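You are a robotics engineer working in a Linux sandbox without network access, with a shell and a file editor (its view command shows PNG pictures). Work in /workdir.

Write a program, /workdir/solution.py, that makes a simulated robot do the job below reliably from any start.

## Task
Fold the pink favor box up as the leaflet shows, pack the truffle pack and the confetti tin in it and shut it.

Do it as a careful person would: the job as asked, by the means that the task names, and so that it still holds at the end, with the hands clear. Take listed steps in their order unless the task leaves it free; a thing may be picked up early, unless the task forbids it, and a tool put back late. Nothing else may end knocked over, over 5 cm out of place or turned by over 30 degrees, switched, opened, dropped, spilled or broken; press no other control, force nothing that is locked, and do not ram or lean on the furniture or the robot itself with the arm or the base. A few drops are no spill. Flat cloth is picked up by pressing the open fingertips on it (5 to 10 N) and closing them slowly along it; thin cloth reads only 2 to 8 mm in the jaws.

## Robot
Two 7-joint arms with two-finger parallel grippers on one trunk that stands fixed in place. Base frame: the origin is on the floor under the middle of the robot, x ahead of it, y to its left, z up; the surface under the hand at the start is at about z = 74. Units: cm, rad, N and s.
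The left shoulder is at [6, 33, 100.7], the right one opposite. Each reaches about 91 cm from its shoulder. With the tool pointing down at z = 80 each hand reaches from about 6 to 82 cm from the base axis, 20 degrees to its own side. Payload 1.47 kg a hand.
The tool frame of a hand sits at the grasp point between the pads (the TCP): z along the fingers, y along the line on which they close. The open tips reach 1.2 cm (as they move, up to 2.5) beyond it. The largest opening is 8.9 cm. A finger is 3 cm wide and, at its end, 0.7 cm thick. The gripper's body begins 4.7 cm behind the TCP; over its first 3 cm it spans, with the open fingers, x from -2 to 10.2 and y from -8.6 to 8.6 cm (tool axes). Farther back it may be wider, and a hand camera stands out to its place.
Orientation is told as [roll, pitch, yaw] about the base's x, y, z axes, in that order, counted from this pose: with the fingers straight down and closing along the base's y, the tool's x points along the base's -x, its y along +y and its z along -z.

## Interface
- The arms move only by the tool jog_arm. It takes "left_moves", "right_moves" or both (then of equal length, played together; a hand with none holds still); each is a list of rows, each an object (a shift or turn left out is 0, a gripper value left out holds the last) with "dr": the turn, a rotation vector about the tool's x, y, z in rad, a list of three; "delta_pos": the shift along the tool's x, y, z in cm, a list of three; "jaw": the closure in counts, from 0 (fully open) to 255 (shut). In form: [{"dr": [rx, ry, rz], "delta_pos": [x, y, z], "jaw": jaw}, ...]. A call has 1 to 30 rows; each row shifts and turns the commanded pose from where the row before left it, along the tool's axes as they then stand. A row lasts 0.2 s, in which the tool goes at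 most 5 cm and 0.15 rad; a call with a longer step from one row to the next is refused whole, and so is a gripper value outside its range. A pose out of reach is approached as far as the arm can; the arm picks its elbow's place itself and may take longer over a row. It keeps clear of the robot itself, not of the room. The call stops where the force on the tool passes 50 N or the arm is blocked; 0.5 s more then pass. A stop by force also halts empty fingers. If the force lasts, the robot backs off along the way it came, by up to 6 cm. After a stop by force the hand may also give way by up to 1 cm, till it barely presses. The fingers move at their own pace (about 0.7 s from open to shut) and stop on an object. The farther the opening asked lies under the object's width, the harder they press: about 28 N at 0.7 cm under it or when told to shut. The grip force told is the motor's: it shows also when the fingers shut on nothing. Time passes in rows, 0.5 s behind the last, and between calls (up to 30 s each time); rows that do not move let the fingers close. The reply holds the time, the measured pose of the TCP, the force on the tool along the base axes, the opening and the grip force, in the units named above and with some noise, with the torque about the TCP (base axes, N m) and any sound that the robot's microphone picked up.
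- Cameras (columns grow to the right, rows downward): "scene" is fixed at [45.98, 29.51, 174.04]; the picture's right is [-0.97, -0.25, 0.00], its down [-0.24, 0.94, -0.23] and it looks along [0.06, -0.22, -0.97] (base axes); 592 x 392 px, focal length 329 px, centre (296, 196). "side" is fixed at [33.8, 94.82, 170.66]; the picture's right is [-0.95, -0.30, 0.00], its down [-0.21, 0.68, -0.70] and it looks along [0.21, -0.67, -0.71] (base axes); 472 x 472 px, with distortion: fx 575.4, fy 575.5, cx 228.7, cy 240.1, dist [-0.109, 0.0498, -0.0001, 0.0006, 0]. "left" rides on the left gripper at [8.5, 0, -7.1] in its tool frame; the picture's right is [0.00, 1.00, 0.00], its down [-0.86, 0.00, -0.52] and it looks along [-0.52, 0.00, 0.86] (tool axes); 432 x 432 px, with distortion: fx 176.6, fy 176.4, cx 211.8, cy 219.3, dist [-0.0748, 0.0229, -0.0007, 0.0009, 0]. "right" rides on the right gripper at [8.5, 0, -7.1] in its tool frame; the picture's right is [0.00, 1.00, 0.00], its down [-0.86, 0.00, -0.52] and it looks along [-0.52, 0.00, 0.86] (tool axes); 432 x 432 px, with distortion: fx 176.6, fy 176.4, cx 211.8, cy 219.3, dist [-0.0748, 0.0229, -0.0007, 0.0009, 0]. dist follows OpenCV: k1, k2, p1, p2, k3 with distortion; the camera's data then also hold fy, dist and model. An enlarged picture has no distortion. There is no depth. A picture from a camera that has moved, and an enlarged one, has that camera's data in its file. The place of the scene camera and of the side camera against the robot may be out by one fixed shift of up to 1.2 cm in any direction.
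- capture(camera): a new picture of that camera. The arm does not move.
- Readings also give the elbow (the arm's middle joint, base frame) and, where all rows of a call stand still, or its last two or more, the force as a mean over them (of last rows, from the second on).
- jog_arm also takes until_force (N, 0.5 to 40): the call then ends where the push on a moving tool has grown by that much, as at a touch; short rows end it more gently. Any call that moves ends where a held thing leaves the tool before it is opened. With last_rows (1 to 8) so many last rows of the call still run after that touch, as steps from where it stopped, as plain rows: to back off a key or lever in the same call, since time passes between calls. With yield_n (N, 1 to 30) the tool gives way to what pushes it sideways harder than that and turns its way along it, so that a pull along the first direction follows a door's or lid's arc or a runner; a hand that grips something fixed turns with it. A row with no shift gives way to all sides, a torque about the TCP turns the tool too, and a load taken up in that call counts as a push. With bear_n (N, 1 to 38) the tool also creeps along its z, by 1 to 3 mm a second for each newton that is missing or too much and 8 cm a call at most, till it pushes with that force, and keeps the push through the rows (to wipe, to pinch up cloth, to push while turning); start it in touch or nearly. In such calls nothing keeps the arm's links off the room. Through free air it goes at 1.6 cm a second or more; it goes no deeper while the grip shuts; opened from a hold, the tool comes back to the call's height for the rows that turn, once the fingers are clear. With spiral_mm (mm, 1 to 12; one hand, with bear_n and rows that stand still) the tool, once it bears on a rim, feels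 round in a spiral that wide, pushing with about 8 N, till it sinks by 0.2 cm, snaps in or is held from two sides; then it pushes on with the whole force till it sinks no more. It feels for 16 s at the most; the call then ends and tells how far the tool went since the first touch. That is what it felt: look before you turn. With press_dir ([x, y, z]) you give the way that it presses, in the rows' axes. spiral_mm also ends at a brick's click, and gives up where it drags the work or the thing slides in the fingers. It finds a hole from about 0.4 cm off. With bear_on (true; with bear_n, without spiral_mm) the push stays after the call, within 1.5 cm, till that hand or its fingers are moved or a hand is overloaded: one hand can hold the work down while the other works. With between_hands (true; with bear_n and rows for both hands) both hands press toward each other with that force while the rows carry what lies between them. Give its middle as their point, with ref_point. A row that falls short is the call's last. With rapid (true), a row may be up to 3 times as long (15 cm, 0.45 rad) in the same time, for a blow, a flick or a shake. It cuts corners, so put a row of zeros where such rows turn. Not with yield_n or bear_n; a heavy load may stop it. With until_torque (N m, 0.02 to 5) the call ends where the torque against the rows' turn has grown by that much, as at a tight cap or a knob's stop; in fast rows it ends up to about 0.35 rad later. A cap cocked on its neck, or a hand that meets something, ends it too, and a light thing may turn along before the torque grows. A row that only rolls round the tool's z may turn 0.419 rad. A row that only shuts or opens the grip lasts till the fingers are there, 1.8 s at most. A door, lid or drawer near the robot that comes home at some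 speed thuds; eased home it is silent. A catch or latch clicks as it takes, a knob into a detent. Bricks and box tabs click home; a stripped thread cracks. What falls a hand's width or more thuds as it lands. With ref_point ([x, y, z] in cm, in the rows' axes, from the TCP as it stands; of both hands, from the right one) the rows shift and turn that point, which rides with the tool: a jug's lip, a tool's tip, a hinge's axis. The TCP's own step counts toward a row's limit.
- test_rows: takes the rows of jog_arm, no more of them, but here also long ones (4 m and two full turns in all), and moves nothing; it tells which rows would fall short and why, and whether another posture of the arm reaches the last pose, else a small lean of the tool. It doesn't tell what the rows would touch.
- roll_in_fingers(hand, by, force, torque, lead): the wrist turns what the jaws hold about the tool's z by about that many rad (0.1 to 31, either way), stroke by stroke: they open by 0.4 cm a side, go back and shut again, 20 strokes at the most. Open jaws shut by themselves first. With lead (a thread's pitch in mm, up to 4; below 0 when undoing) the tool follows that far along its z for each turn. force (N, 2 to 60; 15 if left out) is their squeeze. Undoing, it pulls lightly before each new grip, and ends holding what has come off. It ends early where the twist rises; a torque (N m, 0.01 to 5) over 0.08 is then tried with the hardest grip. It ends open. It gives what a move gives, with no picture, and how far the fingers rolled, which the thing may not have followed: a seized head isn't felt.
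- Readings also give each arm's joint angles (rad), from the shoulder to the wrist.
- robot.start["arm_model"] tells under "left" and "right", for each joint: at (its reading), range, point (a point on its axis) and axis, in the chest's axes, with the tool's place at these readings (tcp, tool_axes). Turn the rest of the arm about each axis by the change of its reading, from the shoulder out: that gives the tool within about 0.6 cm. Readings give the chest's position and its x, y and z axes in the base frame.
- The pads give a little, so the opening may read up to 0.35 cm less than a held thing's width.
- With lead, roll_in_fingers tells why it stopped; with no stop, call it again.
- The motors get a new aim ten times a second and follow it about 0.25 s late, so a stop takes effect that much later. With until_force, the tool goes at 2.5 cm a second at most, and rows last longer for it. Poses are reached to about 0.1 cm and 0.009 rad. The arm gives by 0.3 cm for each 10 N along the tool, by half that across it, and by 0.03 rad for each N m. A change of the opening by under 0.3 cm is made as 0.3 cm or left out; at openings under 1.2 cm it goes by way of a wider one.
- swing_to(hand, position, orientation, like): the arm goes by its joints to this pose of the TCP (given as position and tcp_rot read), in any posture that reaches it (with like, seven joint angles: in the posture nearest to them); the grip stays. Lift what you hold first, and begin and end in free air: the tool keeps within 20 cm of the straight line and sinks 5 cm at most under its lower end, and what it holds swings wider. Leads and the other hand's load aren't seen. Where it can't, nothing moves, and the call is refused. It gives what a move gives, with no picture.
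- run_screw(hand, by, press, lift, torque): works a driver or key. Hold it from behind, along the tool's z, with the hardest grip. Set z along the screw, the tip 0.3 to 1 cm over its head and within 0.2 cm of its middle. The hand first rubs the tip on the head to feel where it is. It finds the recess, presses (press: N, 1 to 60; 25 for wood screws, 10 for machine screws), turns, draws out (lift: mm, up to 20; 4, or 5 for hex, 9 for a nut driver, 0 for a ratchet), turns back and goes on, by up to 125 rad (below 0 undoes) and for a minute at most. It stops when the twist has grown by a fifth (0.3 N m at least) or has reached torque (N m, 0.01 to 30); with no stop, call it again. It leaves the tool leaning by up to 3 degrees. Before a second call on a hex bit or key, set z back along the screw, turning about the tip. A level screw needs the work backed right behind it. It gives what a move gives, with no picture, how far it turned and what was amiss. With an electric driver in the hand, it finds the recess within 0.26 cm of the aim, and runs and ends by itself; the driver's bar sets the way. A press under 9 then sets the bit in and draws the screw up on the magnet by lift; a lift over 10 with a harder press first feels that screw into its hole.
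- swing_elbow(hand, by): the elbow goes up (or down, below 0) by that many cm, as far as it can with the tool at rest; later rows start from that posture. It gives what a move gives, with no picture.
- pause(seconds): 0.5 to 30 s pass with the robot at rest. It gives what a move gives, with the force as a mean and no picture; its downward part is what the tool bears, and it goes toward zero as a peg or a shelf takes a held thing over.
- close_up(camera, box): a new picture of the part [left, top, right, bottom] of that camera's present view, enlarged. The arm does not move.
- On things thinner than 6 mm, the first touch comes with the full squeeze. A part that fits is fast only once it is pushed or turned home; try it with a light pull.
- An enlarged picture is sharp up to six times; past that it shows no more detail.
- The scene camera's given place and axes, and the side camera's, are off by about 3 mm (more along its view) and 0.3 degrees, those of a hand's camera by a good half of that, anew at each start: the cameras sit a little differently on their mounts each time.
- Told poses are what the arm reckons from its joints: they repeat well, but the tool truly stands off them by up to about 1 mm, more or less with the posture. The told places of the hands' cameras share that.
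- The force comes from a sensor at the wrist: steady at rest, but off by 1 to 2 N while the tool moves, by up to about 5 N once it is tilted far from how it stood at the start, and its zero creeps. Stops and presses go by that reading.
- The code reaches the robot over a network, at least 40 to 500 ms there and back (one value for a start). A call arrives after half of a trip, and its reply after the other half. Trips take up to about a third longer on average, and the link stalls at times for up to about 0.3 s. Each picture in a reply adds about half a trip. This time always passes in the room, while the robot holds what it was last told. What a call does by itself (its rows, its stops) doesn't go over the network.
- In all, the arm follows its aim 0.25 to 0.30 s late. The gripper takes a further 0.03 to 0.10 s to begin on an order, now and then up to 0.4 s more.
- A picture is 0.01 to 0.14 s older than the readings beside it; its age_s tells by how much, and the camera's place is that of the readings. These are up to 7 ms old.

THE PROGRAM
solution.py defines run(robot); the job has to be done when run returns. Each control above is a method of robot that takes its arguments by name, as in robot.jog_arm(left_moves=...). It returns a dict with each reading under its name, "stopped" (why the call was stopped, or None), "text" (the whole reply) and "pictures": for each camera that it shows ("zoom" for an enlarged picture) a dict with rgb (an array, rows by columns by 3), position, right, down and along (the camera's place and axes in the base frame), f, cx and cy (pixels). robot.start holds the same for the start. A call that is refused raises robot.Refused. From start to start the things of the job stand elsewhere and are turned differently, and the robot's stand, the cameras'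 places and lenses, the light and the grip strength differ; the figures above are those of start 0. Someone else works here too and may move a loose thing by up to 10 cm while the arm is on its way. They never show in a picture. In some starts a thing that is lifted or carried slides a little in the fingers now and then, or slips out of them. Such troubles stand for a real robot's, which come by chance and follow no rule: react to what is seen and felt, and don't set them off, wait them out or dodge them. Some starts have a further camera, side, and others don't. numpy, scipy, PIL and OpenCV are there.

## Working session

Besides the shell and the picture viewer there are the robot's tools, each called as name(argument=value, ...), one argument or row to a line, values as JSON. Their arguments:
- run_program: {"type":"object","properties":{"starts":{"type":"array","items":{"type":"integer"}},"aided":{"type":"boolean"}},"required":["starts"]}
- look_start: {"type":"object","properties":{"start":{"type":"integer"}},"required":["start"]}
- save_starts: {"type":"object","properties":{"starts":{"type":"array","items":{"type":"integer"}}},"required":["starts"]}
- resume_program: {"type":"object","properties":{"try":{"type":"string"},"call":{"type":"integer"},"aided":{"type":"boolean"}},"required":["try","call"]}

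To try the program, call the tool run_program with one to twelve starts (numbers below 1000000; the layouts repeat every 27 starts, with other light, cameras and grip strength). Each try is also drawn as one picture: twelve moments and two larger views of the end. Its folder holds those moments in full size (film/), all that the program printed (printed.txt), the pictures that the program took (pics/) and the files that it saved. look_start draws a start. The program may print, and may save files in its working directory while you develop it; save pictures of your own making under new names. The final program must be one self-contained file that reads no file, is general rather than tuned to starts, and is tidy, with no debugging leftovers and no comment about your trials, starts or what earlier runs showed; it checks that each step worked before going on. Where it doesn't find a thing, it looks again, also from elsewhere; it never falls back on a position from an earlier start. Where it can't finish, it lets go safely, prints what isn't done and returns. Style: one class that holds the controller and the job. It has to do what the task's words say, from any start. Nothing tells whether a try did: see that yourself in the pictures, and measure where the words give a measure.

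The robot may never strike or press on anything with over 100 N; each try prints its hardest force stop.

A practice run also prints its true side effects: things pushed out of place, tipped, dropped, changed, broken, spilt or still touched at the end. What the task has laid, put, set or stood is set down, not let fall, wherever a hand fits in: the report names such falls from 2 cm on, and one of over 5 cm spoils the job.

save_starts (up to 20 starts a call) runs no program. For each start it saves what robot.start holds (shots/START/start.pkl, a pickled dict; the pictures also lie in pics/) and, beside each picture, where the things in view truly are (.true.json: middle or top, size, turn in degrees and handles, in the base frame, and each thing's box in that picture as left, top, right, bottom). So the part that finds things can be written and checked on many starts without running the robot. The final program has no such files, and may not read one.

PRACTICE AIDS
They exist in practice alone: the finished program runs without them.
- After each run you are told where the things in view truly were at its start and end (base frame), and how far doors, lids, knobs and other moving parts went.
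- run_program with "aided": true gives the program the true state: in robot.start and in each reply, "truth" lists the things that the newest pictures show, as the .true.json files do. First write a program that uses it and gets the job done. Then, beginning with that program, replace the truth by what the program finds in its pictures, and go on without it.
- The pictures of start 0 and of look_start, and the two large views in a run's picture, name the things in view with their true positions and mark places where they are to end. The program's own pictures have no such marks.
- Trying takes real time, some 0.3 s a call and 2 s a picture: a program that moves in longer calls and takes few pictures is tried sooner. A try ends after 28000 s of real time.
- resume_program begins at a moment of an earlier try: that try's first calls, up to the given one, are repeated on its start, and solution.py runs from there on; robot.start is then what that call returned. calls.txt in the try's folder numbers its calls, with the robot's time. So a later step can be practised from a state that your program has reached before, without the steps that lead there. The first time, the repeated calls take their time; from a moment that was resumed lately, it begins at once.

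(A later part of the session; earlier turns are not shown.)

View /workdir/tmp/a.png

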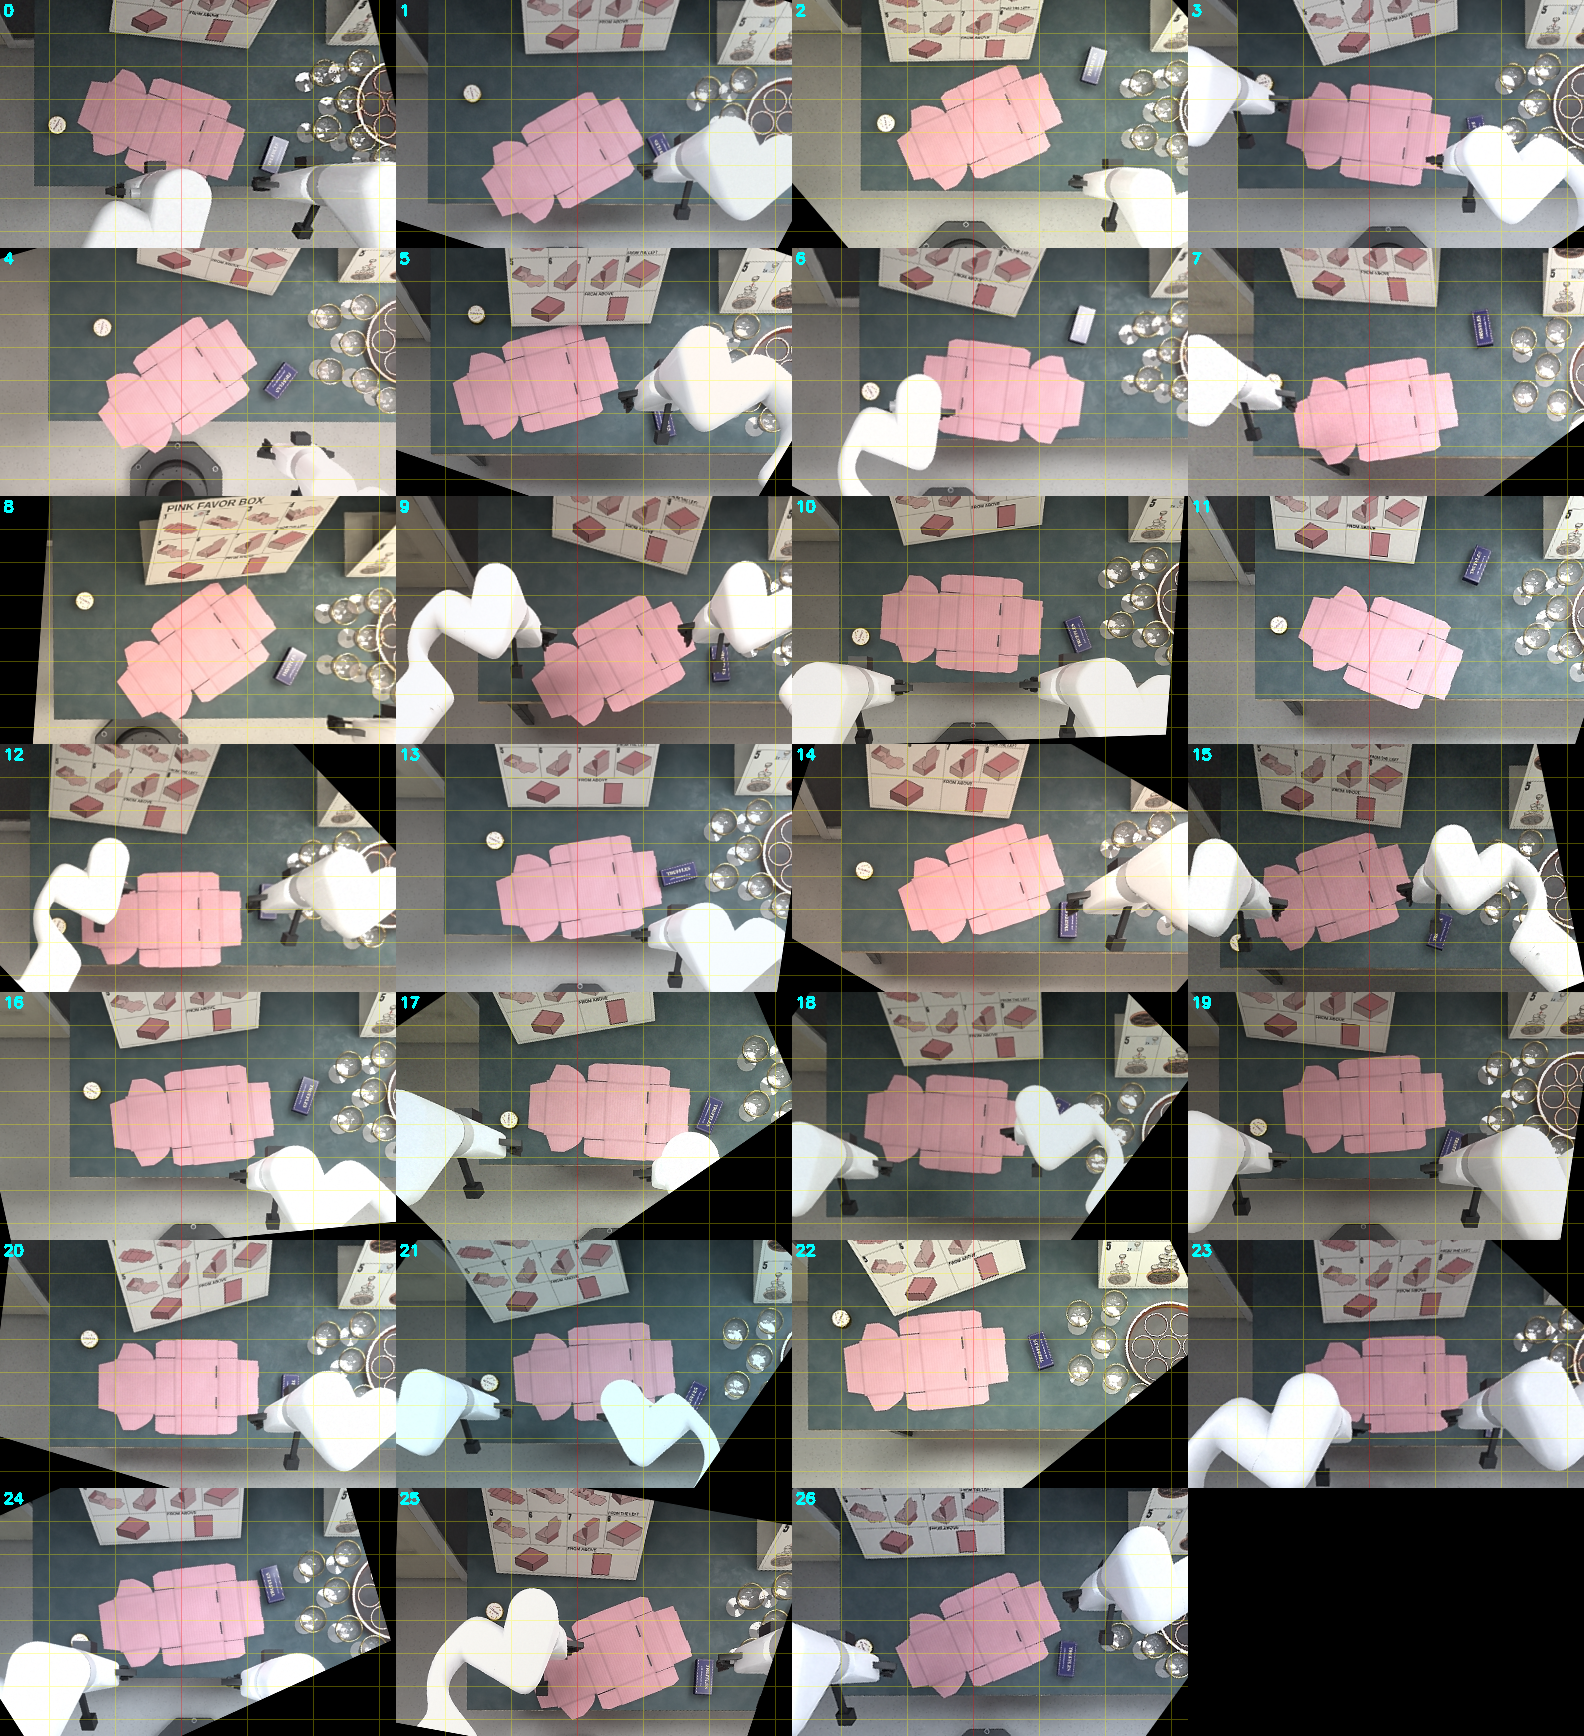

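```bash
cd /workdir && ls && cat kit.py && cat e.py && cat mk.sh sheet.py geo.py tools_view.py
```

```text
e.py
geo.py
kit.py
mk.sh
pics
runs
sheet.py
shots
solution.py
start0
tmp
tools_view.py
import numpy as np, cv2, json, re
np.set_printoptions(suppress=True,precision=2)
from scipy.spatial.transform import Rotation as Rot
R0=np.diag([-1.,1.,-1.])
def rz(a): return Rot.from_euler('z',a,degrees=True).as_matrix()
def rx(a): return Rot.from_euler('x',a,degrees=True).as_matrix()
def ry(a): return Rot.from_euler('y',a,degrees=True).as_matrix()
def unit(v): v=np.asarray(v,float); return v/np.linalg.norm(v)
def project(p,P):
    d=np.asarray(P,float)-p['position']
    z=d@p['along']; x=d@p['right']/z; y=d@p['down']/z
    if 'dist' in p:
        k1,k2,p1,p2,k3=p['dist']; r=x*x+y*y; s=1+k1*r+k2*r*r+k3*r**3
        x,y=x*s+2*p1*x*y+p2*(r+2*x*x), y*s+p1*(r+2*y*y)+2*p2*x*y
    return np.stack([p['cx']+p['f']*x,p['cy']+p.get('fy',p['f'])*y],-1)
def down(az): return rz(az)@np.diag([1.,-1.,-1.])
def lean(toward,by,R):
    """lean tool R so that its body goes toward azimuth 'toward' by 'by' degrees"""
    return rz(toward)@ry(by)@rz(-toward)@R
class Arm:
    def __init__(s,m,chest):
        s.at=np.array(m['at']); s.lo,s.hi=np.array(m['range']).T
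        s.pt=np.array(m['point'])+chest; s.ax=np.array(m['axis']); s.ax/=np.linalg.norm(s.ax,axis=1)[:,None]
        s.tcp=np.array(m['tcp'])+chest; s.R=Rot.from_matrix(np.array(m['tool_axes']).T).as_matrix()
    def fk(s,q):
        R=np.eye(3); t=np.zeros(3); P=[];A=[]
        Q=Rot.from_rotvec(s.ax*(q-s.at)[:,None]).as_matrix()
        for i in range(7):
            P.append(R@s.pt[i]+t); A.append(R@s.ax[i])
            t=t+R@(s.pt[i]-Q[i]@s.pt[i]); R=R@Q[i]
        return R@s.tcp+t,R@s.R,np.array(P),np.array(A)
    def ik(s,p,R,q0,rest=None,n=80,limit=True):
        q=np.array(q0,float)
        for i in range(n):
            t,Q,P,A=s.fk(q)
            e=np.r_[(p-t)/30,Rot.from_matrix(R@Q.T).as_rotvec()]
            J=np.vstack([np.cross(A,t-P).T/30,A.T])
            Ji=J.T@np.linalg.inv(J@J.T+1e-4*np.eye(6))
            d=Ji@e
            if rest is not None and i<n-10: d+=(np.eye(7)-Ji@J)@((rest-q)*np.array([.1,.1,.3,.1,.1,.1,0]))
            if np.abs(d).max()<1e-4 and np.linalg.norm(e)<1e-3: break
            q=q+d*min(1,0.3/np.abs(d).max())
            if limit: q=np.clip(q,s.lo,s.hi)
        return q,np.linalg.norm(e)
class Kit:
    def __init__(s,robot):
        s.robot=robot; s.r=robot.start; s.cmd={}; s.cams={}; s.truth={}
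        s.take(robot.start)
        if 'arm_model' in robot.start: s.arm={h:Arm(robot.start['arm_model'][h],np.array(robot.start['chest position'])) for h in ('left','right')}
        for h in ('left','right'): s.sync(h)
    def take(s,r):
        if 'left_position' in r: s.r=r
        for c,p in r.get('pictures',{}).items():
            if c in('scene','side'): s.cams[c]=p
        t=r.get('truth')
        if t:
            for x in (t['things'] if isinstance(t,dict) else t): s.truth[x['name']]=x
        return r
    def pose(s,h): return np.array(s.r[h+'_position']),Rot.from_euler('xyz',s.r[h+'_tcp_rot']).as_matrix()@R0
    def sync(s,h): s.cmd[h]=s.pose(h)
    def zoom(s,cam,P,half):
        if cam not in s.cams: s.take(s.robot.capture(camera=cam))
        p=s.cams[cam]; uv=project(p,P); H,W=p['rgb'].shape[:2]
        k=half*p['f']/((np.asarray(P)-p['position'])@p['along'])
        kx=k*W/H
        box=[int(max(0,uv[0]-kx)),int(max(0,uv[1]-k)),int(min(W,uv[0]+kx)),int(min(H,uv[1]+k))]
        return s.take(s.robot.close_up(camera=cam,box=box))['pictures']['zoom']
    def go(s,left=None,right=None,step=4.0,turn=0.14,**kw):
        ways={h:w for h,w in (('left',left),('right',right)) if w is not None}
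        ways={h:(w if isinstance(w,list) else [w]) for h,w in ways.items()}
        n=max(len(w) for w in ways.values())
        for h,w in ways.items(): w+= [w[-1]]*(n-len(w))
        rows={h:[] for h in ways}; cur={h:s.cmd[h] for h in ways}; ends={h:[] for h in ways}; start=dict(cur)
        for i in range(n):
            m=1
            for h,w in ways.items():
                p,R=cur[h]; m=max(m,np.linalg.norm(w[i][0]-p)/step,Rot.from_matrix(R.T@w[i][1]).magnitude()/turn)
            m=int(np.ceil(m-1e-6))
            for h,w in ways.items():
                p,R=cur[h]; dp=(np.asarray(w[i][0])-p)/m; dr=Rot.from_matrix(R.T@w[i][1]).as_rotvec()/m
                for k in range(m):
                    row={'delta_pos':(R.T@dp).tolist(),'dr':dr.tolist()}
                    if len(w[i])>2 and w[i][2] is not None: row['jaw']=int(w[i][2])
                    rows[h].append(row); p=p+dp; R=R@Rot.from_rotvec(dr).as_matrix(); ends[h].append((p,R))
                cur[h]=(p,R)
        N=len(next(iter(rows.values())))
        for a in range(0,N,30):
            r=s.take(s.robot.jog_arm(**{h+'_moves':v[a:a+30] for h,v in rows.items()},**kw))
            for h in ways: s.cmd[h]=ends[h][min(a+30,N)-1]
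            if 'out of reach' in r['text']:
                print([l for l in r['text'].split(chr(10)) if 'out of reach' in l]); raise RuntimeError('reach')
            if r['stopped']:
                m=re.search(r'row (\d+)',r['stopped']); i=a+int(m.group(1))-1
                if 'as much as was asked' not in r['stopped']: print('  STOPPED',r['stopped'])
                for h in ways:
                    p0=ends[h][i-1][0] if i else start[h][0]; p1,R1=ends[h][i]; d=p1-p0
                    if 'on the row' in r['stopped'] and np.linalg.norm(d)>1e-6:
                        d=unit(d); s.cmd[h]=(p0+d*(d@(s.pose(h)[0]-p0)),R1)
                    else: s.sync(h)
                break
        return r
    def angles(s,fresh=True,cam='scene',P=None):
        if fresh: s.zoom(cam,s.o+s.B@np.array([0,5,0.]) if P is None else P,24)
        return {k[15:]:v['now'] for k,v in s.truth.items() if 'now' in v and abs(v['now'])>0.5}
    def frame(s):
        b=s.truth['pink favor box']; s.o=np.array([b['centre'][0],b['centre'][1],74.]); s.B=rz(b['yaw'])
    def tip(s,p,R,jaw=255,off=(0,0,0)):
        """TCP pose that puts the middle of the finger ends (plus off, tool axes) at box point p; R in box axes."""
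        w=8.9*(1-jaw/255); t=-7.6+np.sqrt(5.5**2-(w/2-1)**2)+4.58
        Rw=s.B@R
        return (s.o+s.B@np.asarray(p,float)-Rw@(np.array([0,0,t])+off),Rw,jaw)
    def at(s,h,off=(0,0,0)):
        p,R=s.pose(h); w=s.r[h+'_gripper_width']; t=-7.6+np.sqrt(5.5**2-(w/2-1)**2)+4.58
        return (s.B.T@(p+R[:,2]*t+R@np.array(off)-s.o)).round(2)
    def F(s,h): return (s.B.T@np.array(s.r[h+'_contact_force'])).round(1)
    def box(s):
        b=s.truth['pink favor box']; return b['centre'],b['yaw'],b['tilt']
    def swing(s,h,w,like=(0.3,0.3,0,1.8,0,1.1,0)):
        rpy=Rot.from_matrix(w[1]@R0.T).as_euler('xyz')
        if hasattr(s,'arm'): like=s.arm[h].ik(w[0],w[1],like,np.array(like))[0]
        r=s.take(s.robot.swing_to(hand=h,position=[float(x) for x in w[0]],orientation=rpy.tolist(),like=[float(x) for x in like]))
        s.cmd[h]=(w[0],w[1]); print(' swing',h,np.round(like,2),r[h+'_joint angles'],r['time_s'],r['stopped'])
        return r
    def handzoom(s,h,P,half):
        p,R=s.pose(h); c=dict(position=p+R@np.array([8.5,0,-7.1]),right=R[:,1],down=R@unit([-0.857,0,-0.516]),along=R@unit([-0.516,0,0.857]),f=176.6,cx=211.8,cy=219.3,dist=[-0.0748,0.0229,0,0,0],rgb=np.zeros((432,432)))
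        s.cams[h]=c; return s.zoom(h,P,half)
    def W(s,p): return s.o+s.B@np.asarray(p,float)
    def shift(s,h,d,**kw):
        p,R=s.cmd[h]; return s.go(**{h:(p+s.B@np.asarray(d,float),R)},**kw)
    def servo(s,h,F,gain=(0.035,0.035,0.03),n=6,tol=1.2,log=True):
        F=np.array(F,float); m=~np.isnan(F)
        for i in range(n):
            e=np.where(m,F-s.F(h),0)
            if np.abs(e).max()<tol: break
            s.shift(h,-e*np.array(gain),step=0.3)
            if log: print('    servo',h,s.at(h),s.F(h),s.B.T@(s.pose(h)[0]-s.cmd[h][0]))
def run(robot):
    k=Kit(robot); k.frame()
    HL=lean(90,50,down(-90))
    off=(0,4.45,0)
    T=lambda p,l=2:k.tip(p,lean(180,l,down(-90)),0,off)
    k.swing('left',k.tip([0,5,15],HL,255)); k.swing('right',T([-15.5,-3,25]))
    k.go(left=k.tip([0,5,2],HL,255),right=T([-15.0,-3,10]))
    k.go(right=T([-15.0,-3,0.6]))
    k.go(left=k.tip([0,5,0.2],HL,255),until_force=3,step=0.2)
    k.servo('left',[0,0,25],gain=(0.05,0.05,0.06),log=False)
    k.go(right=[T([-15,-3,-0.15]),T([-14.2,-3,-0.15])],step=0.2); print(k.at('right',off),k.F('right'))
    k.servo('right',[-10,np.nan,2.5],tol=1,log=False)
    p,R=k.cmd['right']; c=k.B.T@(p-T([0,0,0])[0]); print(c,k.F('left'))
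    w=[]
    for a in (4,8,13,18,24,30,36):
        t=np.radians(a); l=-8.65-c[0]; w.append(T([-8.65-l*np.cos(t),-3,c[2]*np.cos(t)+l*np.sin(t)]))
    k.go(right=w,step=1)
    print(k.at('right',off),k.F('right'),k.F('left'),k.angles(cam='side'),k.box(),k.r['time_s'])
    k.go(right=[T([-15.5,-3,2.7]),T([-15.5,-3,0.4],30)]); print(k.angles(cam='side'))
    k.go(right=T([-13.6,-3,0.4],30),step=0.3);print(k.at('right',off),k.F('right'),k.angles(cam='side'))
    k.go(right=[T([-13.2,-3,1.2],30),T([-12.7,-3,2],30),T([-12,-3,2.5],20)],step=0.5);print(k.at('right',off),k.F('right'),k.angles(cam='side'))
    for x in (11.5,10,8.8,7.5,6,4.5):
        z=3.5 if x>7 else 2.5 if x>5 else 1.8
        k.go(right=[T([-12,-3,3],20),T([-x,-3,z],10)],step=0.5)
        print('push',x,k.at('right',off),k.F('right'),k.angles(cam='side'),k.box())
        k.go(right=[T([-12,-3,2],20),T([-14,-3,1],20)],step=1)
        print('   free',k.angles(cam='side'))
        if x in(8.8,4.5):
            robot.pause(seconds=10)
            print('   free',k.angles(cam='side'))
#!/bin/bash
cat "$@" > /workdir/solution.py
import sys,glob,numpy as np,cv2
from PIL import Image
# usage: sheet.py run|last  first last  [cols] [height]
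d=sorted(glob.glob('/workdir/runs/*'))[-1] if sys.argv[1]=='last' else glob.glob(f'/workdir/runs/{sys.argv[1]}*')[0]
fs=[f for f in sorted(glob.glob(d+'/pics/*.png')) if '/000_' not in f]
print(len(fs))
sel=eval('fs['+sys.argv[2]+']') if ':' in sys.argv[2] else [fs[int(i)] for i in sys.argv[2].split(',')]
cols=int(sys.argv[3]) if len(sys.argv)>3 else 3; H=int(sys.argv[4]) if len(sys.argv)>4 else 400
ims=[]
for f in sel:
    im=np.array(Image.open(f).convert('RGB')); h,w=im.shape[:2]
    if w>h*1.2 and len(sys.argv)<=5: im=im[:,(w-int(h*1.15))//2:(w+int(h*1.15))//2]; h,w=im.shape[:2]
    im=cv2.resize(im,(int(w*H/h),H),interpolation=cv2.INTER_AREA if H<h else cv2.INTER_CUBIC)
    im=(255*(im/255.)**0.85).astype(np.uint8)
    cv2.putText(im,str(fs.index(f)),(3,18),0,0.6,(255,255,0),2); ims.append(im)
W=max(i.shape[1] for i in ims); ims=[np.pad(i,((0,0),(0,W-i.shape[1]),(0,0))) for i in ims]
while len(ims)%cols: ims.append(ims[0]*0)
Image.fromarray(np.vstack([np.hstack(ims[i:i+cols]) for i in range(0,len(ims),cols)])).save('/workdir/tmp/a.png')
import numpy as np, cv2, json
from PIL import Image
def loadpic(path):
    p=json.load(open(path.replace('.png','.json')))
    p={k:(np.array(v) if isinstance(v,list) else v) for k,v in p.items()}
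    p['rgb']=np.array(Image.open(path).convert('RGB')); return p
def project(p,P):
    d=np.asarray(P,float)-p['position']
    z=d@p['along']; x=d@p['right']/z; y=d@p['down']/z
    if 'dist' in p:
        k1,k2,p1,p2,k3=p['dist']; r=x*x+y*y; s=1+k1*r+k2*r*r+k3*r**3
        x,y=x*s+2*p1*x*y+p2*(r+2*x*x), y*s+p1*(r+2*y*y)+2*p2*x*y
    return np.stack([p['cx']+p['f']*x,p['cy']+p.get('fy',p['f'])*y],-1)
def rectify(p,o,ex,ey,xr,yr,s):
    xs=np.arange(xr[0],xr[1],1/s); ys=np.arange(yr[1],yr[0],-1/s)
    X,Y=np.meshgrid(xs,ys)
    P=np.asarray(o)+X[...,None]*np.asarray(ex)+Y[...,None]*np.asarray(ey)
    uv=project(p,P).astype(np.float32)-0.5
    return cv2.remap(p['rgb'],uv[...,0],uv[...,1],cv2.INTER_LINEAR)
def grid(im,xr,yr,s,step=1,col=(0,0,255)):
    im=im.copy(); o=im.copy()
    for x in np.arange(np.ceil(xr[0]),xr[1],step):
        c=int(round((x-xr[0])*s)); cv2.line(o,(c,0),(c,im.shape[0]),col,1)
    for y in np.arange(np.ceil(yr[0]),yr[1],step):
        c=int(round((yr[1]-y)*s)); cv2.line(o,(0,c),(im.shape[1],c),col,1)
    im=cv2.addWeighted(im,0.7,o,0.3,0)
    for x in np.arange(np.ceil(xr[0]),xr[1],step):
        c=int(round((x-xr[0])*s)); cv2.putText(im,f'{x:g}',(c+1,11),0,0.38,(255,255,0),1)
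    for y in np.arange(np.ceil(yr[0]),yr[1],step):
        c=int(round((yr[1]-y)*s)); cv2.putText(im,f'{y:g}',(1,c-1),0,0.38,(255,255,0),1)
    return im
import pickle, numpy as np, cv2, json, glob
from PIL import Image
def load(n): return pickle.load(open(f'/workdir/shots/{n}/start.pkl','rb'))
def truth(n):
    d={}
    for f in glob.glob(f'/workdir/shots/{n}/pics/*.true.json'):
        for t in json.load(open(f))['things']: d[t['name']]=t
    return d
```

View /workdir/start0/pics/000_scene.png

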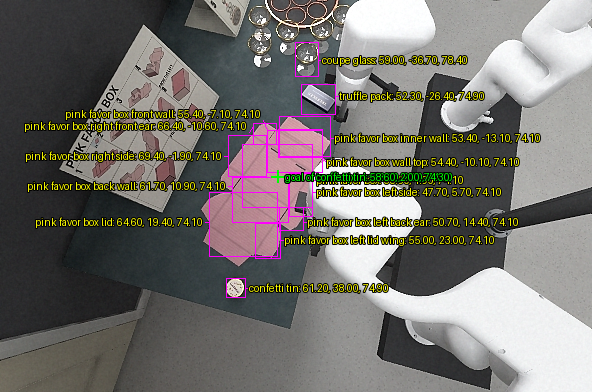

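```bash
cd /workdir && ls tmp | head -80; ls runs; cat shots/20/pics/000_scene.true.json | head -c 6000
```

```text
a.png
b.png
c.png
m0.png
m1.png
003_start0
004_start11
005_start0
006_start0
007_start20
008_start20
009_start20
010_start20
011_start20
012_start20
013_start20
014_start20
015_start20
016_start20
017_start20
{"time_s": 0.0, "things": [{"name": "pink favor box", "centre": [56.3, -4.6, 74.1], "size": [17.3, 13.3, 0.3], "yaw": 0.0, "tilt": 0, "foot_top_z": [74.0, 74.3], "box": [242, 196, 322, 287]}, {"name": "truffle pack", "centre": [54.7, -32.8, 74.9], "size": [10.5, 5.0, 1.9], "yaw": 177.0, "tilt": 0, "foot_top_z": [74.0, 75.9], "box": [386, 186, 412, 223]}, {"name": "pink favor box inside", "top": [56.3, -4.5, 74.3], "size": [14.6, 9.6], "yaw": 0.0}, {"name": "confetti tin", "centre": [70.2, 27.6, 74.9], "size": [5.2, 5.2, 1.8], "yaw": -93.0, "tilt": 0, "foot_top_z": [74.0, 75.8], "box": [111, 209, 137, 233]}, {"name": "pink favor box left front ear", "centre": [44.8, -13.9, 74.1], "handles": [[45.9, -16.1, 74.1]], "moves": "turns", "axis": [-1.0, 0.0, 0.0], "pivot": [44.7, -10.9, 74.1], "now": -0.0, "shut_open": [90.0, 0.0], "box": [321, 263, 353, 294]}, {"name": "pink favor box inner wall", "centre": [56.3, -20.5, 74.1], "handles": [[56.3, -22.5, 74.1]], "moves": "turns", "axis": [-1.0, 0.0, 0.0], "pivot": [56.3, -17.7, 74.1], "now": -0.0, "shut_open": [90.0, 0.0], "box": [326, 185, 372, 260]}, {"name": "pink favor box wall top", "centre": [56.3, -17.4, 74.1], "moves": "turns", "axis": [-1.0, 0.0, 0.0], "pivot": [56.3, -17.0, 74.1], "now": -0.0, "shut_open": [90.0, 0.0], "box": [324, 190, 349, 260]}, {"name": "pink favor box front wall", "centre": [56.3, -14.2, 74.1], "moves": "turns", "axis": [-1.0, 0.0, 0.0], "pivot": [56.3, -11.3, 74.1], "now": -0.0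, "shut_open": [90.0, 0.0], "box": [299, 189, 347, 269]}, {"name": "pink favor box left side", "centre": [44.8, -4.6, 74.1], "moves": "turns", "axis": [0.0, 1.0, 0.0], "pivot": [47.6, -4.6, 74.1], "now": -0.0, "shut_open": [90.0, 0.0], "box": [264, 270, 328, 312]}, {"name": "coupe glass", "centre": [54.1, -41.7, 78.4], "size": [7.3, 7.3, 8.8], "yaw": -90.0, "tilt": 0, "foot_top_z": [74.0, 82.8]}, {"name": "pink favor box left back ear", "centre": [44.8, 4.6, 74.1], "handles": [[45.9, 6.9, 74.1]], "moves": "turns", "axis": [1.0, 0.0, 0.0], "pivot": [44.7, 1.7, 74.1], "now": 0.0, "shut_open": [90.0, 0.0], "box": [237, 288, 270, 317]}, {"name": "coupe glass", "centre": [51.5, -51.5, 78.4], "size": [7.3, 7.3, 8.8], "yaw": -90.0, "tilt": 0, "foot_top_z": [74.0, 82.8], "box": [482, 174, 506, 195]}, {"name": "pink favor box right front ear", "centre": [67.8, -13.9, 74.1], "handles": [[67.3, -16.2, 74.1]], "moves": "turns", "axis": [-1.0, 0.0, 0.0], "pivot": [67.8, -11.0, 74.1], "now": -0.0, "shut_open": [90.0, 0.0], "box": [291, 171, 322, 196]}, {"name": "coupe glass", "centre": [61.9, -48.1, 78.4], "size": [7.3, 7.3, 8.8], "yaw": -90.0, "tilt": 0, "foot_top_z": [74.0, 82.8], "box": [443, 136, 483, 173]}, {"name": "coupe glass", "centre": [69.3, -41.2, 78.4], "size": [7.3, 7.3, 8.8], "yaw": -90.0, "tilt": 0, "foot_top_z": [74.0, 82.8], "box": [403, 115, 440, 157]}, {"name": "pink favor box back wall", "centre": [56.3, 4.9, 74.1], "moves": "turns", "axis": [1.0, 0.0, 0.0], "pivot": [56.3, 2.0, 74.1], "now": -0.0, "shut_open": [90.0, 0.0], "box": [217, 213, 262, 294]}]}
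```

```bash
cd /workdir && ls runs/003_start0 runs/003_start0/pics runs/004_start11/pics runs/005_start0/pics runs/006_start0/pics; cat runs/017_start20/printed.txt
```

```text
runs/003_start0:
calls.txt
film
film.png
pics
printed.txt
solution.py

runs/003_start0/pics:
000_left.json
000_left.png
000_right.json
000_right.png
000_scene.json
000_scene.png
000_side.json
000_side.png
001_zoom.json
001_zoom.png
002_zoom.json
002_zoom.png
003_zoom.json
003_zoom.png
004_zoom.json
004_zoom.png
005_zoom.json
005_zoom.png
006_zoom.json
006_zoom.png
007_zoom.json
007_zoom.png
008_zoom.json
008_zoom.png
009_zoom.json
009_zoom.png

runs/004_start11/pics:
000_left.json
000_left.png
000_right.json
000_right.png
000_scene.json
000_scene.png
000_side.json
000_side.png
001_zoom.json
001_zoom.png
002_zoom.json
002_zoom.png
003_zoom.json
003_zoom.png
004_zoom.json
004_zoom.png
005_zoom.json
005_zoom.png
006_zoom.json
006_zoom.png
007_zoom.json
007_zoom.png
008_zoom.json
008_zoom.png
009_zoom.json
009_zoom.png
010_zoom.json
010_zoom.png

runs/005_start0/pics:
000_left.json
000_left.png
000_right.json
000_right.png
000_scene.json
000_scene.png
000_side.json
000_side.png
004_zoom.json
004_zoom.png
006_zoom.json
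006_zoom.png
008_zoom.json
008_zoom.png
009_zoom.json
009_zoom.png
012_zoom.json
012_zoom.png
013_zoom.json
013_zoom.png

runs/006_start0/pics:
000_left.json
000_left.png
000_right.json
000_right.png
000_scene.json
000_scene.png
000_side.json
000_side.png
005_zoom.json
005_zoom.png
007_zoom.json
007_zoom.png
008_zoom.json
008_zoom.png
011_zoom.json
011_zoom.png
013_zoom.json
013_zoom.png
015_zoom.json
015_zoom.png
016_zoom.json
016_zoom.png
 swing left [ 0.24  0.36  0.08  1.95  1.14  0.9  -2.04] [0.208, 0.36, 0.12, 1.95, 1.126, 0.888, -2.033] 6.0 None
 swing right [ 0.51 -0.05  0.07  2.   -0.02  1.17  2.16] [0.688, -0.049, -0.101, 1.995, -0.024, 1.171, 2.168] 12.2 None
[-14.29  -3.    -0.02] [-1.1  0.   2.3]
[-13.5  -3.    0.1] [ 1.3 -0.6 24.5]
[-13.26  -3.14   2.71] [-9.9 -1.5  1.5] [ 0.7  0.4 24.9] {'left side': 28.6} ([56.6, -4.8, 74.1], 0.0, 0) 37.5
{'left side': 9.2}
[-13.69  -2.98   0.33] [-0.9 -0.1 -0.3] {'left side': 9.2}
[-12.37  -3.08   2.47] [-6.7 -1.9  1.2] {'left side': 38.5}
push 11.5 [-11.57  -3.07   3.46] [-4.  -1.2  0.9] {'left side': 52.7} ([56.6, -4.8, 74.1], 1.0, 0)
   free {'left side': 25.2}
push 10 [-10.11  -2.99   3.48] [-3.1  0.4  1. ] {'left side': 68.5} ([56.6, -4.8, 74.1], 1.0, 0)
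   free {'left side': 34.1}
push 8.8 [-8.94 -2.97  3.43] [-3.8  0.1  0.6] {'left side': 80.4} ([56.6, -4.8, 74.1], 1.0, 0)
   free {'left side': 40.5}
   free {'left side': 40.5}
push 7.5 [-7.67 -2.96  3.35] [-3.9  0.8 -0.9] {'left side': 102.0} ([56.6, -4.8, 74.1], 1.0, 0)
   free {'left side': 52.0}
push 6 [-6.11 -3.    2.46] [-3.6 -0.1  0.9] {'left side': 132.7} ([56.6, -4.8, 74.1], 1.0, 0)
   free {'left side': 70.0}
push 4.5 [-5.18 -2.93  1.9 ] [-15.   -2.7   6.9] {'left front ear': -15.7, 'left side': 142.3, 'left back ear': -15.7} ([57.4, -4.6, 74.1], 4.0, 0)
   free {'left front ear': -3.2, 'left side': 78.6, 'left back ear': -3.2}
   free {'left front ear': -3.2, 'left side': 78.6, 'left back ear': -3.2}
```

```bash
cd /workdir && python3 sheet.py 003 0:9 3 420
```

```text
9
```

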